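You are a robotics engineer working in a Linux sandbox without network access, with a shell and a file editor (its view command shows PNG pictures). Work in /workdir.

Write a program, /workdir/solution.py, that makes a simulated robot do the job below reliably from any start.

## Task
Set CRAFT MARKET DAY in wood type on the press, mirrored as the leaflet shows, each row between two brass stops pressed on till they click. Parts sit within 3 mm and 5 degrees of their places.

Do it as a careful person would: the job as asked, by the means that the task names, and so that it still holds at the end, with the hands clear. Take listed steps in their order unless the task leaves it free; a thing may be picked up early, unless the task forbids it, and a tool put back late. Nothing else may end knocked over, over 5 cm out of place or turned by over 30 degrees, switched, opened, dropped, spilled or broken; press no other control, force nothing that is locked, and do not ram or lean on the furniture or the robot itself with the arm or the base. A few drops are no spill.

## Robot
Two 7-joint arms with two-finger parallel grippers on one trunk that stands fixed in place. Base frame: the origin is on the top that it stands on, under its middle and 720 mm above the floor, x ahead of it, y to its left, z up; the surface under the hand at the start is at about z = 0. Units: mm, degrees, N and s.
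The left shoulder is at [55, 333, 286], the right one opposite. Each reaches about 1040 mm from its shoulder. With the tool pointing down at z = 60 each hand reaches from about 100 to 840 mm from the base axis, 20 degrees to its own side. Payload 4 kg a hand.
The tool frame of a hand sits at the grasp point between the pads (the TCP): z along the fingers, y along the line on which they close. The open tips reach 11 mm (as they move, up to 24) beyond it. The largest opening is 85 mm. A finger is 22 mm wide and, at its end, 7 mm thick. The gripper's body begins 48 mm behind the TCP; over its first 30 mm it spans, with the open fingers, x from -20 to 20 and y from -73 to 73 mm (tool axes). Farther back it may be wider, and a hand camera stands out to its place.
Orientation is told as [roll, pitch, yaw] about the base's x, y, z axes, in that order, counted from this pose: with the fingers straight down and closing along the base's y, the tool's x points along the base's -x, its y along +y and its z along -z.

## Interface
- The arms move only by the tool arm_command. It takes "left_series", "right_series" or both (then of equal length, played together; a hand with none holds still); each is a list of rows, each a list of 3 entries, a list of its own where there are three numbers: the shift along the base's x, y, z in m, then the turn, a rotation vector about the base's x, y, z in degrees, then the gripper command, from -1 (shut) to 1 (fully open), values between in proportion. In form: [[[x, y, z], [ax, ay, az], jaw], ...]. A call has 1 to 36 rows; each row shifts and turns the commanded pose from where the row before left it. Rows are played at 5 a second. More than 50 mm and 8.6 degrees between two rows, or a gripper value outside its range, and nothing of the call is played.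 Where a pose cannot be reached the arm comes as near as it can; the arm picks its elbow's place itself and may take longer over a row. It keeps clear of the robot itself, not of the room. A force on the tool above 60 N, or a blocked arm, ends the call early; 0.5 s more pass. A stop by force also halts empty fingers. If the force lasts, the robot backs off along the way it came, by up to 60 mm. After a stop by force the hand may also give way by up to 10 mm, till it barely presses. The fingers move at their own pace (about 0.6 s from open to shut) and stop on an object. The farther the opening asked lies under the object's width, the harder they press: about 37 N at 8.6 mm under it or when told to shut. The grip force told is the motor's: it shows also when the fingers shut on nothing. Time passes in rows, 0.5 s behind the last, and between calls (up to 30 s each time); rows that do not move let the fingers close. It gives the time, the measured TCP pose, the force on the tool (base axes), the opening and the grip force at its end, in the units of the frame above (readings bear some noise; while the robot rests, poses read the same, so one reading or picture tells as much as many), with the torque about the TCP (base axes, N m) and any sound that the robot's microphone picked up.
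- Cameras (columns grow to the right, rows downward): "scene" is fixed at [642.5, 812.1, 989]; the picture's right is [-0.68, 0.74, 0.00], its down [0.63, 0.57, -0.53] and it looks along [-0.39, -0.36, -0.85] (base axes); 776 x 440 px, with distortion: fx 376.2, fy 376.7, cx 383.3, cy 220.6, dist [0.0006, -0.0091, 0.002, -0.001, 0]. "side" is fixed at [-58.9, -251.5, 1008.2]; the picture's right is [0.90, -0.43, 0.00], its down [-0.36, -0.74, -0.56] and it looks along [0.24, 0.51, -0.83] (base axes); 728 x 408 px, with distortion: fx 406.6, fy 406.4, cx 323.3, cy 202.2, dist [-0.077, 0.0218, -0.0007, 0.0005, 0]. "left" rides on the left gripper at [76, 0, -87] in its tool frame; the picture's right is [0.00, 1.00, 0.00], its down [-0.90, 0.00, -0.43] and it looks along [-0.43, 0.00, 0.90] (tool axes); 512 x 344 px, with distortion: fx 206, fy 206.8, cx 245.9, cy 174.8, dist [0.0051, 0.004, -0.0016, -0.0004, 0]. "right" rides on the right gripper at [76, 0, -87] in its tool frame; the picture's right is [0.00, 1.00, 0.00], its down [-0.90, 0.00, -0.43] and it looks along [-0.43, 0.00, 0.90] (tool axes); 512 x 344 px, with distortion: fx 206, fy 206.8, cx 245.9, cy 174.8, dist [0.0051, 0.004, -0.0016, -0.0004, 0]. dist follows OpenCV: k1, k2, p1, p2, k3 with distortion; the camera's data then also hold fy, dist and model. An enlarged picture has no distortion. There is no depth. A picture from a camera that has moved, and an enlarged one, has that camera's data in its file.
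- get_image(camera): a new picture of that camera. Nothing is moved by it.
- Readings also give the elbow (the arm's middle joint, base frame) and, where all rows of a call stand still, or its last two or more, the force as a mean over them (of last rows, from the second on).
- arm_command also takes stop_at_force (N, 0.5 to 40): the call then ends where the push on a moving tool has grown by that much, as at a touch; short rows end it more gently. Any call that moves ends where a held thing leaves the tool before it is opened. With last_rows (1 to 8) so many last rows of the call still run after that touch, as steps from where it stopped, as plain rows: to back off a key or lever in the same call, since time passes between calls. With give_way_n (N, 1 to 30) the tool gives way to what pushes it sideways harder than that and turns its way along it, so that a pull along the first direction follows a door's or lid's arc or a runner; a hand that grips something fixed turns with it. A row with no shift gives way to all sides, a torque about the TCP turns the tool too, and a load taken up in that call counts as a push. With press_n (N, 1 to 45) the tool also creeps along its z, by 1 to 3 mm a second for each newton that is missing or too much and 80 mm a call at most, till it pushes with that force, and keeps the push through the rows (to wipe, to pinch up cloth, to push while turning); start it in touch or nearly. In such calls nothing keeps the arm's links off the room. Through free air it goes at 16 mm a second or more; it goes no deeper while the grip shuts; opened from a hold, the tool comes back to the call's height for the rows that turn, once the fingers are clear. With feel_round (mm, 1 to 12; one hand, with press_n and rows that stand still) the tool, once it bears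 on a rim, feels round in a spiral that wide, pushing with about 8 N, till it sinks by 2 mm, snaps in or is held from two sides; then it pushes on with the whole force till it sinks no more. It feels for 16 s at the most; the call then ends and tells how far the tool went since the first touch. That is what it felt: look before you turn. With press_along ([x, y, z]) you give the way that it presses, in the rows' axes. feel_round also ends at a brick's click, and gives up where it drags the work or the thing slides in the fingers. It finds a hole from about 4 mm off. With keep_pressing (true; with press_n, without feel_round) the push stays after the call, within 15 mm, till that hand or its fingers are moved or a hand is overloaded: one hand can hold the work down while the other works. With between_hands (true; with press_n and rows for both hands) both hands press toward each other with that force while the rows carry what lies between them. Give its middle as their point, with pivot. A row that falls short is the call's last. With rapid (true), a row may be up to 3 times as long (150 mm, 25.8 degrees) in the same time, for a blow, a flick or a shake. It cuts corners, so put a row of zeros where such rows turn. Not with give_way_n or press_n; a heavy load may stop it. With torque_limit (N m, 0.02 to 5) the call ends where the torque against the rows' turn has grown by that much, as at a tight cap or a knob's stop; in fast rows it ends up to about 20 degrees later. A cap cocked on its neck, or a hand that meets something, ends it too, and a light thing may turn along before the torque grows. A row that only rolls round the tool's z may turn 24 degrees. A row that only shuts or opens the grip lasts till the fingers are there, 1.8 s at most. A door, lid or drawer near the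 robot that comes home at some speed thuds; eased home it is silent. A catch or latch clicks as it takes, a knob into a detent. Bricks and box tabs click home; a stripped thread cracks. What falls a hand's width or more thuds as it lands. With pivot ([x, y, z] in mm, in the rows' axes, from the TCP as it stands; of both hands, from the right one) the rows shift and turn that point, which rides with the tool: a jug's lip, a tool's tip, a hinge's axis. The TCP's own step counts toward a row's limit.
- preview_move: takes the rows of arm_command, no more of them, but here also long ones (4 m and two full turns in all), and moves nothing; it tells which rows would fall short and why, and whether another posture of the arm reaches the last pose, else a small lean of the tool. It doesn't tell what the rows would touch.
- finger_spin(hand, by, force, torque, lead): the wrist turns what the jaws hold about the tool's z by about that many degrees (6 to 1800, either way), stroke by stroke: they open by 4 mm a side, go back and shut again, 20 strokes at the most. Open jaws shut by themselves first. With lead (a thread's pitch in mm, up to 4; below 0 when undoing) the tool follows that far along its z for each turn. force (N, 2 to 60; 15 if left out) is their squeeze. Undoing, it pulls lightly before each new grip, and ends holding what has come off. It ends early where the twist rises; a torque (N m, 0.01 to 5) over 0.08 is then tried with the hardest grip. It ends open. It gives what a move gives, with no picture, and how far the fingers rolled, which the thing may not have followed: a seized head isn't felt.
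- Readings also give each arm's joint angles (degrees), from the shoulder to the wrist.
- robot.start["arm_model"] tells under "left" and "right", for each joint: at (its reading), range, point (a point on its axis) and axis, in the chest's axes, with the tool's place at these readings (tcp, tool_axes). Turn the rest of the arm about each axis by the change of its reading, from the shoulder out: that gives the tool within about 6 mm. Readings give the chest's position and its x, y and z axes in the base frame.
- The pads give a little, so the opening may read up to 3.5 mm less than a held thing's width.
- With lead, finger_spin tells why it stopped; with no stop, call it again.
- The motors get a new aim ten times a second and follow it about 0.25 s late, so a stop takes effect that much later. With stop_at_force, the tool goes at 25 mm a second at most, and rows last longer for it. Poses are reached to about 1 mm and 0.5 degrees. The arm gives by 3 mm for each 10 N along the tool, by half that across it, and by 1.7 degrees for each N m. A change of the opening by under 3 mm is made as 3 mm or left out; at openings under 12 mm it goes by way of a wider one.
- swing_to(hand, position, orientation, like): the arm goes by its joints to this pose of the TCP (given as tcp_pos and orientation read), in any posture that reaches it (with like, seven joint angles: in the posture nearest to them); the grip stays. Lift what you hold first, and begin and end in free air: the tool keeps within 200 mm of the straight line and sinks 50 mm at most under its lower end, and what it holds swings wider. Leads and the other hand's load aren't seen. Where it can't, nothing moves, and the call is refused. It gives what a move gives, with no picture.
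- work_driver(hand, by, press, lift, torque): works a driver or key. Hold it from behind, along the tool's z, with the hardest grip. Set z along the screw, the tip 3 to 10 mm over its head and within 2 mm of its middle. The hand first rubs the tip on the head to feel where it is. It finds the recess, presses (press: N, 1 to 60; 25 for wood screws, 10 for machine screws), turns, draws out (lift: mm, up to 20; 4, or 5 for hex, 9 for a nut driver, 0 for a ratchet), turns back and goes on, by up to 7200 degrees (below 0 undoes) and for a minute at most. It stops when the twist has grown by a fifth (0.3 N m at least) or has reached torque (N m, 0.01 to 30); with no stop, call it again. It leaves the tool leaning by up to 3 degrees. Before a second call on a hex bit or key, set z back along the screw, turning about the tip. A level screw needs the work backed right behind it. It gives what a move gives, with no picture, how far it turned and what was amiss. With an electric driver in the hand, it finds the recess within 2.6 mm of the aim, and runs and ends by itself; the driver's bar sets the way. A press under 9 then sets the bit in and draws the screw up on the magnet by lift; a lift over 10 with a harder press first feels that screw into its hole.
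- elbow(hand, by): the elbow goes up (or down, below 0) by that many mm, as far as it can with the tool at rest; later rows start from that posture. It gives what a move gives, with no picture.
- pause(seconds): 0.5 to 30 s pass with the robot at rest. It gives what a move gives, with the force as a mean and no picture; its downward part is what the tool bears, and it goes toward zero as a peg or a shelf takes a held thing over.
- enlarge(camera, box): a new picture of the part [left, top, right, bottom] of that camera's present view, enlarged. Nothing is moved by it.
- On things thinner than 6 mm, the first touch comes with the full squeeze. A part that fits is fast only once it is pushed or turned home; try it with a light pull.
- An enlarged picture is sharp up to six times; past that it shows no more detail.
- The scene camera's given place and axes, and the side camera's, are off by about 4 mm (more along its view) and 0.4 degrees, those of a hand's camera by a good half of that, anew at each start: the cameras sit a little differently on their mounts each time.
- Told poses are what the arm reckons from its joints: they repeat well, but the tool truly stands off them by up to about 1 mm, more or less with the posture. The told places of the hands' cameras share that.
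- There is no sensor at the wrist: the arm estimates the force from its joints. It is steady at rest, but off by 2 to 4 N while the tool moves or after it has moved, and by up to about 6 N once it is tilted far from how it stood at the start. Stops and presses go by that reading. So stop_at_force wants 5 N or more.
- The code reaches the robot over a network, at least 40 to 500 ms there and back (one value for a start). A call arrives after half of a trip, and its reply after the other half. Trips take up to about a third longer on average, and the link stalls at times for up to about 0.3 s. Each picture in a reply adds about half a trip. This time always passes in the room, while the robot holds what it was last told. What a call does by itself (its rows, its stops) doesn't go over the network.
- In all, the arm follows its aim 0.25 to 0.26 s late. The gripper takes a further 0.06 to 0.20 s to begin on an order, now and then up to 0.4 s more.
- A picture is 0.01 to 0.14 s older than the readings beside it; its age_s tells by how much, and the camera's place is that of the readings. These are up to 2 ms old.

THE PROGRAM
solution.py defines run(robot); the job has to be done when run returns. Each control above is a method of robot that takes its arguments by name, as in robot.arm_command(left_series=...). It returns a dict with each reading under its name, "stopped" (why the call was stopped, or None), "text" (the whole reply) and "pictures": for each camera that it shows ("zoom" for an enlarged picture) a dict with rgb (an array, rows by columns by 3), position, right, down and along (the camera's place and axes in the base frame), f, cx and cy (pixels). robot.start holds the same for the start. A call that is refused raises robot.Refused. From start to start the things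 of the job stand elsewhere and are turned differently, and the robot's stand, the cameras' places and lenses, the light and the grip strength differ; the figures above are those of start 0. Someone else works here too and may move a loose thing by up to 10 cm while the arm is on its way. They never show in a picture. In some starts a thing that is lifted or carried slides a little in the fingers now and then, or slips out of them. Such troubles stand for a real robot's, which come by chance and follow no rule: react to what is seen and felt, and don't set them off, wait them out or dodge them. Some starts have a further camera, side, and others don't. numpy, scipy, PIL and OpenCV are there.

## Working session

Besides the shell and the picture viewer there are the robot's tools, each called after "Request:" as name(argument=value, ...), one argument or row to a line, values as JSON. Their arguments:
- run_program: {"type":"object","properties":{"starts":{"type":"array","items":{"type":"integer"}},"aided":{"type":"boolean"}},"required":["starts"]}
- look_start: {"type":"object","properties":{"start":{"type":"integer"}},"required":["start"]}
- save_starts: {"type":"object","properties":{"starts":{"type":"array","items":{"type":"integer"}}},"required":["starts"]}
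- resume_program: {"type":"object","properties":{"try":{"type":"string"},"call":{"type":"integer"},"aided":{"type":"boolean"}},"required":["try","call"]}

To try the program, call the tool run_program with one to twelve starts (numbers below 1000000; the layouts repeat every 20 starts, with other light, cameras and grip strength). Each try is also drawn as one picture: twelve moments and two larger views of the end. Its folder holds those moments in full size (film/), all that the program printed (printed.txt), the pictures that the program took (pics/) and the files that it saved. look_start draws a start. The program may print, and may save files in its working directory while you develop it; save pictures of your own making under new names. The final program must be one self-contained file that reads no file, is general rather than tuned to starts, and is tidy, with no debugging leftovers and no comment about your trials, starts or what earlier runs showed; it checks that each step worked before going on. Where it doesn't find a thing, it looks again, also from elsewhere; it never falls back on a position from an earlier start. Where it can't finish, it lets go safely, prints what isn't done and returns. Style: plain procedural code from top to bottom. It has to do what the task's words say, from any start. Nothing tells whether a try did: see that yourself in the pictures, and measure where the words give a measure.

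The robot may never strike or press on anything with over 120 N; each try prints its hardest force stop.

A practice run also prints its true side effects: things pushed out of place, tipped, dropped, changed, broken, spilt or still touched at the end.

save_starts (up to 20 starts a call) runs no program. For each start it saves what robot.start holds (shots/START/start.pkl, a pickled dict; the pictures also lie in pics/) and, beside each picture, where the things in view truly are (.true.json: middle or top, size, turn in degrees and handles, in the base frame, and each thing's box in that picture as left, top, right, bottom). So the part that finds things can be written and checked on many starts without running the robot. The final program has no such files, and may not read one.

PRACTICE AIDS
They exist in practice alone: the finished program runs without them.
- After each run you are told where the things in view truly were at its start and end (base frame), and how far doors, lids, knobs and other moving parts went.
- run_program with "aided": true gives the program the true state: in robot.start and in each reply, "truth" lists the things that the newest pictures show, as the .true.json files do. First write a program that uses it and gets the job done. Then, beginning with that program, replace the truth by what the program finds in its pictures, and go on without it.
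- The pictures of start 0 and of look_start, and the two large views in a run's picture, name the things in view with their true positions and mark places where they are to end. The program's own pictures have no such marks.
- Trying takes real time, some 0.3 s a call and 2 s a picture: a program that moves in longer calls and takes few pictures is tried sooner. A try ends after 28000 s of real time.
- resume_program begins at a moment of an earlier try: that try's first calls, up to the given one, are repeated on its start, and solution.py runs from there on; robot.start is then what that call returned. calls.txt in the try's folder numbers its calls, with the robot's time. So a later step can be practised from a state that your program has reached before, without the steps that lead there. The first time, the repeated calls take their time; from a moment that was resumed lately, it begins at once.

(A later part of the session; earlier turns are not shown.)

```bash
cd /workdir; wc -l src/*.py; grep '!\|STEP' runs/017_start*/log.txt | cut -c1-220
```

```text
  174 src/s1_base.py
  161 src/s2_fit.py
  160 src/s3_find.py
  236 src/s4_plan.py
   92 src/s5_move.py
  109 src/s6_prep.py
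   89 src/s7_track.py
  126 src/s8_grip.py
  236 src/s9_hand.py
   60 src/sa_main.py
 1443 total
runs/017_start0/log.txt:[  79.8   49 p11] STEP the right stop of CRAFT
runs/017_start0/log.txt:[ 114.7   72 p14] STEP the right stop of MARKET
runs/017_start0/log.txt:[ 141.1   91 p17] STEP the right stop of DAY
runs/017_start0/log.txt:[ 179.9  123 p20] !   play left [ 68. -69.  76. -90. -20.   0.] [-2.4, -1.4, -0.5] 0.0 ['heard: snap']
runs/017_start0/log.txt:[ 179.9  123 p20] ! press_home False
runs/017_start22/log.txt:[  92.7   54 p11] STEP the right stop of CRAFT
runs/017_start22/log.txt:[ 131.9   81 p14] STEP the right stop of MARKET
runs/017_start22/log.txt:[ 154.6   94 p15] ! picked False 27.9 [0. 0. 0. 0. 0. 0.]
runs/017_start22/log.txt:[ 203.8  126 p18] ! press_home False
runs/017_start4/log.txt:[  94.2   54 p13] STEP the right stop of CRAFT
runs/017_start4/log.txt:[ 127.6   77 p16] STEP the right stop of MARKET
runs/017_start4/log.txt:[ 165.6  108 p19] STEP the right stop of DAY
runs/017_start4/log.txt:[ 193.4  130 p22] STEP the C of CRAFT
runs/017_start4/log.txt:[ 226.1  155 p26] STEP the R of CRAFT
runs/017_start4/log.txt:[ 248.0  172 p30] STEP the A of CRAFT
runs/017_start4/log.txt:[ 261.6  181 p31] !   play left [-7. 71. 78.  0.  0.  0.] [0.1, 1.7, 1.0] 0.0 ['stopped in row 8 (left hand): the held thing left the tool; the commanded pose is now the measured one']
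runs/017_start4/log.txt:[ 261.6  181 p31] !  travel left [-5. 72. 79. -0.  0.  0.] False [ 18.  25.  30. 132. -26.  28. -57.] 0
runs/017_start4/log.txt:[ 261.6  181 p31] ! carry False
runs/017_start4/log.txt:[ 261.6  181 p31] ! deliver False
runs/017_start4/log.txt:[ 261.6  181 p31] ! free_hand False [-7. 71. 78.  0.  0.  0.]
runs/017_start4/log.txt:[ 289.4  201 p35] STEP the F of CRAFT
runs/017_start4/log.txt:[ 312.6  218 p39] STEP the T of CRAFT
runs/017_start4/log.txt:[ 337.5  235 p43] STEP the M of MARKET
runs/017_start4/log.txt:[ 362.0  253 p47] STEP the A of MARKET
runs/017_start4/log.txt:[ 362.0  254 p47] !plan relay A right 3.13 39 [ -0.  -2.  28.  90. -10.   0.] [ 285. -170.   28.  -61.  -10.    0.] [ 198. -199.   28.  -30.  -10.   -0.]
runs/017_start4/log.txt:[ 414.4  284 p52] STEP the R of MARKET
runs/017_start4/log.txt:[ 438.8  300 p56] STEP the K of MARKET
runs/017_start4/log.txt:[ 469.0  318 p60] STEP the E of MARKET
runs/017_start4/log.txt:[ 498.3  336 p64] STEP the T of MARKET
runs/017_start4/log.txt:[ 532.3  356 p68] STEP the D of DAY
runs/017_start4/log.txt:[ 563.4  375 p72] STEP the A of DAY
runs/017_start4/log.txt:[ 608.8  398 p79] !  travel left [ 242. -412.  158. -135.   30.    0.] False [ 24.  20. -49. 135. -14.  49. 132.] 
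runs/017_start4/log.txt:[ 617.5  402 p79] !  travel left [ 242. -412.  158. -135.   30.    0.] False [-47.  18.  33.  86. -10.  78.  10.] 
runs/017_start4/log.txt:[ 617.5  403 p79] !  travel left [ 304. -438.  158.  -90.   30.    0.] False [-47.  18.  33.  86. -10.  78.  10.] 
runs/017_start4/log.txt:[ 617.5  404 p79] !  travel left [ 304. -438.  158.  -90.   30.    0.] False [-47.  18.  33.  86. -10.  78.  10.] 
runs/017_start4/log.txt:[ 617.5  405 p79] !  travel left [ 275. -457.  141. -105.   40.    0.] False [-47.  18.  33.  86. -10.  78.  10.] 
runs/017_start4/log.txt:[ 617.5  406 p79] !  travel left [ 275. -457.  141. -105.   40.    0.] False [-47.  18.  33.  86. -10.  78.  10.] 
runs/017_start4/log.txt:[ 617.5  407 p79] !  travel right [ 304. -438.  158.  -90.   30.    0.] False [  5.  21.  50.  87. -16.  80.  17.] 
runs/017_start4/log.txt:[ 617.5  407 p79] !  travel right [ 304. -438.  158.  -90.   30.    0.] False [  5.  21.  50.  87. -16.  80.  17.] 
runs/017_start4/log.txt:[ 617.5  408 p79] !  travel right [ 327. -435.  158.  -75.   30.    0.] False [  5.  21.  50.  87. -16.  80.  17.] 
runs/017_start4/log.txt:[ 617.5  409 p79] !  travel right [ 327. -435.  158.  -75.   30.    0.] False [  5.  21.  50.  87. -16.  80.  17.] 
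runs/017_start4/log.txt:[ 617.5  410 p79] !  travel right [ 304. -480.  120.  -90.   50.    0.] False [  5.  21.  50.  87. -16.  80.  17.] 
runs/017_start4/log.txt:[ 617.5  411 p79] !  travel right [ 304. -480.  120.  -90.   50.    0.] False [  5.  21.  50.  87. -16.  80.  17.] 
runs/017_start4/log.txt:[ 632.7  418 p80] !plan None A
runs/017_start5/log.txt:[  76.5   47 p11] STEP the right stop of CRAFT
runs/017_start5/log.txt:[ 112.3   71 p14] STEP the right stop of MARKET
runs/017_start5/log.txt:[ 145.3   97 p17] STEP the right stop of DAY
runs/017_start5/log.txt:[ 171.5  119 p20] STEP the C of CRAFT
runs/017_start5/log.txt:[ 200.2  140 p24] STEP the R of CRAFT
runs/017_start5/log.txt:[ 228.8  159 p28] STEP the A of CRAFT
runs/017_start5/log.txt:[ 258.9  180 p32] STEP the F of CRAFT
runs/017_start5/log.txt:[ 286.6  200 p36] STEP the T of CRAFT
runs/017_start5/log.txt:[ 303.6  209 p39] ! sight failed
runs/017_start5/log.txt:[ 305.4  211 p41] ! sight failed
runs/017_start5/log.txt:[ 306.3  212 p43] ! sight failed
runs/017_start5/log.txt:[ 307.4  212 p43] ! deliver False
runs/017_start5/log.txt:[ 307.4  212 p43] ! free_hand True [-66.  72.  80.   0. -10.   0.]
runs/017_start5/log.txt:[ 315.6  218 p43] ! lay_down False
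runs/017_start5/log.txt:[ 321.9  222 p43] ! lay_down False
runs/017_start5/log.txt:[ 329.6  227 p43] ! lay_down False
runs/017_start5/log.txt:[ 337.5  232 p43] ! lay_down False
runs/017_start5/log.txt:[ 341.7  235 p43] ! lay_down False
runs/017_start5/log.txt:[ 349.5  241 p43] ! lay_down False
runs/017_start5/log.txt:[ 349.5  241 p43] ! free_hand True [-401. -122.   81.   60.  -10.   -0.]
runs/017_start5/log.txt:[ 354.6  244 p43] ! lay_down False
runs/017_start5/log.txt:[ 359.5  247 p43] ! lay_down False
runs/017_start5/log.txt:[ 366.6  252 p43] ! lay_down False
runs/017_start5/log.txt:[ 372.5  256 p43] ! lay_down False
runs/017_start5/log.txt:[ 378.8  261 p43] ! lay_down False
runs/017_start5/log.txt:[ 385.7  265 p43] ! lay_down False
runs/017_start5/log.txt:[ 385.7  265 p43] ! Traceback (most recent call last):
runs/017_start6/log.txt:[  95.8   56 p13] STEP the right stop of CRAFT
runs/017_start6/log.txt:[ 135.1   86 p16] STEP the right stop of MARKET
runs/017_start6/log.txt:[ 165.3  108 p19] STEP the right stop of DAY
runs/017_start6/log.txt:[ 179.4  118 p20] ! doubt stop
runs/017_start6/log.txt:[ 194.6  128 p21] ! picked False 27.2 [0. 0. 0. 0. 0. 0.]
runs/017_start6/log.txt:[ 209.1  138 p22] ! doubt stop
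runs/017_start6/log.txt:[ 224.8  147 p23] ! picked False 27.2 [0. 0. 0. 0. 0. 0.]
runs/017_start6/log.txt:[ 273.3  180 p26] STEP the C of CRAFT
runs/017_start6/log.txt:[ 314.3  207 p30] STEP the R of CRAFT
runs/017_start6/log.txt:[ 341.9  227 p34] STEP the A of CRAFT
runs/017_start6/log.txt:[ 367.8  247 p38] STEP the F of CRAFT
runs/017_start6/log.txt:[ 396.5  269 p42] STEP the T of CRAFT
runs/017_start6/log.txt:[ 424.4  288 p46] STEP the M of MARKET
runs/017_start6/log.txt:[ 451.7  308 p50] STEP the A of MARKET
runs/017_start6/log.txt:[ 486.6  332 p54] STEP the R of MARKET
runs/017_start6/log.txt:[ 514.9  352 p58] STEP the K of MARKET
runs/017_start6/log.txt:[ 547.2  372 p62] STEP the E of MARKET
runs/017_start6/log.txt:[ 582.6  393 p66] STEP the T of MARKET
runs/017_start6/log.txt:[ 615.0  411 p70] STEP the D of DAY
runs/017_start6/log.txt:[ 645.3  429 p73] ! seat_letter False
runs/017_start6/log.txt:[ 657.5  439 p76] STEP the A of DAY
runs/017_start6/log.txt:[ 681.0  455 p79] ! seat_letter False
runs/017_start6/log.txt:[ 693.0  465 p82] STEP the Y of DAY
runs/017_start6/log.txt:[ 730.4  487 p86] STEP the left stop of CRAFT
runs/017_start6/log.txt:[ 764.7  510 p89] STEP the left stop of MARKET
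runs/017_start6/log.txt:[ 800.2  533 p92] STEP the left stop of DAY
```

```bash
cd /workdir; cat src/s1_base.py src/s2_fit.py
```

```text
"""Sets CRAFT MARKET DAY in wood type on the press, each row between two brass stops.

Lengths are in mm and angles in degrees; a pose is a 4 x 4 matrix. In the press's frame x runs to
the right and y toward the roller, from the table under the middle of the middle bar. A part's frame
lies in the middle of its underside, and a letter's y points to the top of its glyph.
"""
import functools
import itertools
import math
from types import SimpleNamespace as Record

import cv2
import numpy as np
from scipy.optimize import least_squares
from scipy.spatial.transform import Rotation

# ---------------------------------------------------------------- the things of the job

ROWS = (("CRAFT", 72.0), ("MARKET", 0.0), ("DAY", -72.0))
STOP = "stop"
WIDTH = dict(F=25, E=27, T=29, C=31, R=33, D=35, K=37, A=39, Y=41, M=46, stop=20)
LENGTH, SHOULDER, TYPE_HEIGHT, STOP_HEIGHT = 50.8, 20.3, 23.3, 14.0
BED, BAR_TOP, STOP_SEAT, PIN_TOP, PLAY = 20.0, 24.0, 24.6, 33.0, 0.4
LEAFLET_LEAN = 25.5
# Outlines of the mirrored glyphs as seen from above; a second outline is a hole.
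GLYPHS = {
    "C": [[(-7.3, 23), (-13.5, 16.9), (-13.5, 8.4), (-5.4, 8.4), (-5.4, 15.2), (5.4, 15.2), (5.4, -15.2),
           (-5.4, -15.2), (-5.4, -8.4), (-13.5, -8.4), (-13.5, -16.9), (-7.3, -23), (7.3, -23),
           (13.5, -16.9), (13.5, 16.9), (7.3, 23)]],
    "R": [[(-8.3, 23), (-14.5, 16.9), (-14.5, 1.6), (-8.4, -4.5), (-5, -4.5), (-14.4, -23), (-5.6, -23),
           (4.3, -4.5), (6.4, -4.5), (6.4, -23), (14.5, -23), (14.5, 23)],
          [(6.4, 15.2), (6.4, 3.2), (-6.3, 3.2), (-6.3, 15.2)]],
    "A": [[(-5.3, 23), (-17.5, -23), (-9, -23), (-6.2, -14), (6.2, -14), (9, -23), (17.5, -23), (5.3, 23)],
          [(0, 9.4), (4.3, -6.6), (-4.3, -6.6)]],
    "F": [[(-10.4, 23), (-10.4, 15.2), (2.4, 15.2), (2.4, 3.9), (-7.4, 3.9), (-7.4, -3.9), (2.4, -3.9),
           (2.4, -23), (10.5, -23), (10.5, 23)]],
    "T": [[(12.5, 23), (-12.5, 23), (-12.5, 15.5), (-4.2, 15.5), (-4.2, -23), (4.2, -23), (4.2, 15.5),
           (12.5, 15.5)]],
    "M": [[(-21, 23), (-21, -23), (-12.9, -23), (-12.9, 9.7), (-3.8, -13.7), (3.8, -13.7), (12.9, 9.7),
           (12.9, -23), (21, -23), (21, 23), (10, 23), (0, -3), (-10, 23)]],
    "K": [[(-16.2, 23), (-2.9, 2), (-16.4, -23), (-6.6, -23), (3, -6.5), (8.4, -6.5), (8.4, -23), (16.5, -23),
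           (16.5, 23), (8.4, 23), (8.4, 3.6), (6.8, 3.6), (-6.3, 23)]],
    "E": [[(-11.5, 23), (-11.5, 15.2), (3.4, 15.2), (3.4, 3.9), (-8.2, 3.9), (-8.2, -3.9), (3.4, -3.9),
           (3.4, -15.2), (-11.5, -15.2), (-11.5, -23), (11.5, -23), (11.5, 23)]],
    "D": [[(-9.4, 23), (-15.5, 16.9), (-15.5, -16.9), (-9.4, -23), (15.5, -23), (15.5, 23)],
          [(-7.4, 15.2), (7.4, 15.2), (7.4, -15.2), (-7.4, -15.2)]],
    "Y": [[(18.5, 23), (9.9, 23), (0, 5.8), (-9.9, 23), (-18.5, 23), (-4.6, -3), (-4.6, -23), (4.6, -23),
           (4.6, -3)]],
}
# A row fills the room between its two stops, which gives the places of the pins.
PINS = [(side * (sum(WIDTH[c] + PLAY for c in word) + PLAY + WIDTH[STOP]) / 2, y)
        for side in (1, -1) for word, y in ROWS]


class Trouble(Exception):
    """A step did not work out."""


# ---------------------------------------------------------------- poses

DOWN = np.diag([-1.0, 1.0, -1.0, 1.0])
inv = np.linalg.inv
norm = np.linalg.norm


def shift(x=0.0, y=0.0, z=0.0):
    pose = np.eye(4)
    pose[:3, 3] = x, y, z
    return pose


def turn(x=0.0, y=0.0, z=0.0):
    pose = np.eye(4)
    pose[:3, :3] = cv2.Rodrigues(np.radians([x, y, z]))[0]
    return pose


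def nudge(six):
    return shift(*six[:3]) @ turn(*six[3:])


def six_of(pose):
    return np.r_[pose[:3, 3], Rotation.from_matrix(pose[:3, :3]).as_rotvec(degrees=True)]


def apply(pose, points):
    return np.asarray(points, float) @ pose[:3, :3].T + pose[:3, 3]


def apart(a, b):
    """The level distance between two poses."""
    return norm((a - b)[:2, 3])


def yaw_of(pose):
    return math.degrees(math.atan2(pose[1, 0], pose[0, 0]))


def lean_of(pose):
    return math.degrees(math.acos(np.clip(pose[2, 2], -1, 1)))


def wrap(angle):
    return (angle + 180) % 360 - 180


def corners(xs, ys, zs):
    return np.array(list(itertools.product(xs, ys, zs)), float)


def ring(radius, z, count=32):
    a = np.linspace(0, 2 * np.pi, count, endpoint=False)
    return np.c_[radius * np.cos(a), radius * np.sin(a), np.full(count, z)]


def body_of(kind):
    """The corners of a part's body."""
    if kind == STOP:
        return np.vstack([ring(10, 0.4), ring(10, STOP_HEIGHT - 0.8), ring(9.2, STOP_HEIGHT)])
    return corners((-WIDTH[kind] / 2, WIDTH[kind] / 2), (-LENGTH / 2, LENGTH / 2), (0, SHOULDER))


# ---------------------------------------------------------------- the shape of the robot

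HANDS = ("left", "right")
CAMERA = shift(76, 0, -87) @ turn(y=-25.4) @ turn(z=90)
UPPER_ARM, FOREARM, HAND_LENGTH = 421.0, 314.0, 310.0
SHORTEST, LONGEST = 243.0, 733.0


def tip_of(opening):
    """How far the fingertips reach beyond the TCP."""
    return 0.96 * math.sqrt(57.15 ** 2 - (opening / 2 - 5) ** 2) - 30.4


def gripper_prisms(opening):
    """The gripper as prisms along the tool's x: half length, outline in y and z, spacing of test points."""
    y, tip = opening / 2, tip_of(opening)
    knuckle = (61 + 0.12 * opening, -62 - 0.25 * opening)
    finger = [(11, [(y, tip), (y + 7.5, tip), (y + 7.5, tip - 38), (y, tip - 38)], 5),
              (9, [(y + 7, tip - 5), (y + 14, tip - 12), (y + 14, tip - 40), (y + 7, tip - 40)], 8),
              (14, [(y + 3, tip - 35), (y + 17, tip - 35), (y + 32, tip - 46), (y + 32, tip - 58), (y, tip - 52)], 9),
              (20, [(y - 2, tip - 46), (y + 12, tip - 50), (22, -80), (6, -76)], 15),
              (14, [(y + 20, tip - 56), (y + 32, tip - 56), knuckle, (34, -92), (26, -80)], 15)]
    other = [(half, [(-a, b) for a, b in outline], step) for half, outline, step in finger]
    return finger + other + [(21, [(-32, -66), (32, -66), (38, -95), (-38, -95)], 15)]


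def gripper_blocks(opening):
    return [np.array([(x, y, z) for x in (-half, half) for y, z in outline])
            for half, outline, _ in gripper_prisms(opening)]


def balls(points, radius=0.0):
    return np.c_[points, np.full(len(points), radius)]


@functools.lru_cache(maxsize=None)
def hand_shape(opening):
    """The hand as groups of balls (x, y, z, radius) in the tool's frame."""
    groups = []
    for half, outline, step in gripper_prisms(opening):
        rim = np.vstack([np.linspace(a, b, math.ceil(math.dist(a, b) / step), endpoint=False)
                         for a, b in zip(outline, outline[1:] + outline[:1])])
        points = [(x, y, z) for x in np.linspace(-half, half, math.ceil(2 * half / step) + 1) for y, z in rim]
        groups.append(balls(points, 0.0 if step < 9 else 2.0))
    camera = balls(corners((70, 88), (-12, 0, 12), (-105, -88)), 16)
    plug = balls(corners((-46,), (-12, 0, 12), (-130, -115, -100)), 12)
    fin = balls(corners((40, 58), (-28, 0, 28), (-162,)), 28)
    body = balls(corners((0,), (0,), np.arange(-115, -300, -22)), 48)
    return (np.vstack(groups[0:2] + groups[5:7]), np.vstack(groups[2:5] + groups[7:]),
            np.vstack([camera, plug, fin, body, balls([(0, 0, -HAND_LENGTH)], 72)]))


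# ---------------------------------------------------------------- fitting outlines to pictures

# Colour weights that are higher on the inner side of an edge than on its outer side.
BRIGHT, WARM, YELLOW, RED, NOT_YELLOW, NOT_BLUE, NOT_GREEN, EITHER = range(8)
CONTRASTS = np.array([(0.33, 0.33, 0.33), (1, 0, -1), (0.5, 0.5, -1), (1, -1, 0), (-0.15, -1, 0.8),
                      (1.5, 0, -1.5), (1, -1, 0), (0.33, 0.33, 0.33)], np.float32)


def picture_from(shot, mount=np.eye(4), balance=1.0):
    told = np.eye(4)
    told[:3] = np.stack([shot["right"], shot["down"], shot["along"], shot["position"]], axis=1)
    told[:3, :3] = Rotation.from_matrix(told[:3, :3]).as_matrix()
    rgb = np.asarray(shot["rgb"], np.float32) * np.float32(balance)
    return Record(rgb=rgb, told=told, pose=told @ mount, dist=shot.get("dist"),
                  focal=np.array([shot["f"], shot.get("fy", shot["f"])]),
                  centre=np.array([shot["cx"], shot["cy"]]), free=np.ones(rgb.shape[:2], np.uint8))


def project(pic, points):
    """Pixels of points in the base frame; those far outside the view land far outside the picture."""
    local = apply(inv(pic.pose), points)
    xy = np.clip(local[..., :2] / np.maximum(local[..., 2:], 1.0), -20, 20)
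    if pic.dist is not None:
        k1, k2, p1, p2, k3 = pic.dist
        x, y = xy[..., 0], xy[..., 1]
        r = np.minimum(x * x + y * y, 2.5)
        xy = xy * (1 + k1 * r + k2 * r * r + k3 * r ** 3)[..., None] + np.stack(
            [2 * p1 * x * y + p2 * (r + 2 * x * x), p1 * (r + 2 * y * y) + 2 * p2 * x * y], axis=-1)
    return xy * pic.focal + pic.centre


def sample(image, pixels, border=cv2.BORDER_REPLICATE):
    return cv2.remap(image, pixels.astype(np.float32), None, cv2.INTER_LINEAR, borderMode=border)


def cover(pic, blocks, grow=2):
    """A copy of the picture in which what lies behind these convex blocks counts as unseen."""
    hidden = np.zeros_like(pic.free)
    for block in blocks:
        if apply(inv(pic.pose), block)[:, 2].max() > 1:
            cv2.fillConvexPoly(hidden, cv2.convexHull(np.int32(np.round(project(pic, block)))), 1)
    hidden = cv2.dilate(hidden, np.ones((2 * grow + 1, 2 * grow + 1), np.uint8))
    return Record(**{**vars(pic), "free": pic.free & (1 - hidden)})


def edges_round(points, contrast):
    """Edges are rows of start, end and contrast; the inner side lies to the left."""
    points = np.asarray(points, float)
    return np.c_[points, np.roll(points, -1, axis=0), np.full(len(points), contrast)]


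def silhouette(pic, pose, body, contrast):
    hull = cv2.convexHull(np.float32(project(pic, apply(pose, body))), clockwise=True, returnPoints=False)
    return edges_round(body[hull[:, 0]], contrast)


def part_edges(kind):
    def edges_of(pic, pose):
        edges = [silhouette(pic, pose, body_of(kind), WARM)]
        if kind == STOP:
            return np.vstack(edges + [edges_round(ring(9.2, STOP_HEIGHT), EITHER)])
        eye = apply(inv(pose), pic.pose[:3, 3])
        for outline in GLYPHS[kind]:
            face = edges_round(np.c_[outline, np.full(len(outline), TYPE_HEIGHT)], NOT_YELLOW)
            wall_seen = np.cross(face[:, 3:6] - face[:, :3], eye - face[:, :3])[:, 2] < 0
            face[wall_seen, 2] = face[wall_seen, 5] = SHOULDER
            edges.append(face)
        return np.vstack(edges if eye[2] > TYPE_HEIGHT else edges[:1])
    return edges_of


def press_edges(parts=()):
    """The edges of the bars, the pins and the red mark, or of the parts (kind, pose on the press) that hide them."""
    def edges_of(pic, pose):
        pin = np.vstack([ring(3, BAR_TOP, 12), ring(3, PIN_TOP - 1, 12), ring(2, PIN_TOP, 12)])
        edges = [edges_round([(-40, -111, BED), (40, -111, BED), (40, -104, BED), (-40, -104, BED)], RED)]
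        edges += [silhouette(pic, pose, pin + (x, y, 0), YELLOW) for x, y in PINS
                  if all(apart(place, shift(x, y)) > 8 for _, place in parts)]
        for _, y in ROWS:
            taken = sorted(place[0, 3] + side * (WIDTH[kind] / 2 + 6) for kind, place in parts for side in (-1, 1)
                           if abs(place[1, 3] - y) < 20)
            for x0, x1 in [(-148, taken[0]), (taken[-1], 148)] if taken else [(-148, 148)]:
                bar = np.c_[(x0, x1, x1, x0), y + 3.4 * np.array((-1, -1, 1, 1)), np.full(4, BAR_TOP - 0.3)]
                edges.append(edges_round(bar, BRIGHT)[::2])
        for kind, place in parts:
            own = part_edges(kind)(pic, pose @ place)
            own = own if kind == STOP else own[own[:, 6] != WARM]
            edges.append(np.c_[apply(place, own[:, :3]), apply(place, own[:, 3:6]), own[:, 6]])
        return np.vstack(edges)
    return edges_of


def edge_profiles(pic, pose, edges, reach):
    """For points along the edges: the contrast across the edge, and how the six motions move them."""
    ends = project(pic, apply(pose, edges[:, :6].reshape(-1, 2, 3)))
    counts = np.clip(norm(ends[:, 1] - ends[:, 0], axis=1) / 5, 1, 60).astype(int)
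    along = np.concatenate([(np.arange(n) + 0.5) / n for n in counts])[:, None]
    edges = np.repeat(edges, counts, axis=0)
    points = edges[:, :3] + along * (edges[:, 3:6] - edges[:, :3])
    pixels = project(pic, apply(pose, points))
    tangent = project(pic, apply(pose, points + 0.01 * (edges[:, 3:6] - edges[:, :3]))) - pixels
    seen = sample(pic.free, pixels[None], cv2.BORDER_CONSTANT)[0] > 0
    if seen.sum() < 8:
        return None
    points, pixels, tangent, contrast = points[seen], pixels[seen], tangent[seen], edges[seen, 6].astype(int)
    tangent /= norm(tangent, axis=1, keepdims=True) + 1e-9
    outward = np.c_[-tangent[:, 1], tangent[:, 0]]
    steps = np.arange(-2 * reach - 3, 2 * reach + 4)[None, :, None] / 2
    line = pixels[:, None] + steps * outward[:, None]
    colour = sum(sample(pic.rgb, line + s * tangent[:, None]) for s in (-1.2, 0, 1.2)) / 3
    light = cv2.blur(colour.mean(2), (15, 1))[:, 3:-3]
    value = np.einsum("nsc,nc->ns", colour, CONTRASTS[contrast])
    drop = (value[:, :-6] + value[:, 1:-5] + value[:, 2:-4] - value[:, 4:-2] - value[:, 5:-1] - value[:, 6:]) / 3
    drop[contrast == EITHER] = abs(drop[contrast == EITHER])
    drop *= np.clip(130 / (light + 15), 0.9, 2.6)
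    motions = [((project(pic, apply(pose @ nudge(0.01 * unit), points)) - pixels) * outward).sum(1) / 0.01
               for unit in np.eye(6)]
    return drop, np.stack(motions, axis=1), contrast


def fit(pic, pose, edges_of, spread, search=()):
    """Moves a pose till its edges lie on those of the picture.

    spread tells how far each of the six motions may be off; search lists (motion, range, step) to try
    first. Gives the pose and the share of the visible edges that the picture bears out.
    """
    first = pose
    if search:
        tries = np.zeros((1, 6))
        for motion, span, step in search:
            tries = (tries[:, None] + np.arange(-span, span + 1e-6, step)[:, None] * np.eye(6)[motion]).reshape(-1, 6)
        found = edge_profiles(pic, pose, edges_of(pic, pose), 40)
        if found is None:
            return pose, 0.0
        drop, motions, _ = found
        coarse = max(step * np.percentile(abs(motions[:, motion]), 80) for motion, _, step in search)
        gain = cv2.dilate(np.float32(np.tanh(np.maximum(drop, 0) / 25)), np.ones((1, 2 * int(coarse) + 1)))
        index = np.clip(np.round(2 * tries @ motions.T).astype(int) + 80, 0, 160)
        pose = pose @ nudge(tries[gain[np.arange(len(gain)), index].sum(1).argmax()])
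    share = 0.0
    for reach in (6, 6, 4, 4, 3, 2, 2):
        found = edge_profiles(pic, pose, edges_of(pic, pose), reach)
        if found is None:
            return pose, 0.0
        drop, motions, _ = found
        rows, offsets = np.arange(len(drop)), np.arange(-2 * reach, 2 * reach + 1) / 2
        best = np.clip((drop * np.exp(-0.5 * (offsets / reach) ** 2)).argmax(1), 1, len(offsets) - 2)
        before, peak, after = (drop[rows, best + k] for k in (-1, 0, 1))
        miss = offsets[best] + np.clip(0.25 * (after - before) / np.maximum(2 * peak - before - after, 1e-3), -1, 1)
        trust = np.clip((peak - 4) / 20, 0, 1)
        prior, so_far, step = np.diag(1 / np.square(spread)), six_of(inv(first) @ pose), np.zeros(6)
        for scale in (reach, reach / 2, reach / 3, reach / 3):
            weight = trust / (1 + ((miss - motions @ step) / scale) ** 2) ** 2
            step = np.linalg.solve(motions.T @ (weight[:, None] * motions) + prior,
                                   motions.T @ (weight * miss) - prior @ so_far)
        pose = pose @ nudge(step)
        near = max(1.3, 0.6 * np.median(norm(motions[:, :3], axis=1)))
        share = float(np.mean((peak > 8) & (abs(miss - motions @ step) < near)))
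    return pose, share
```

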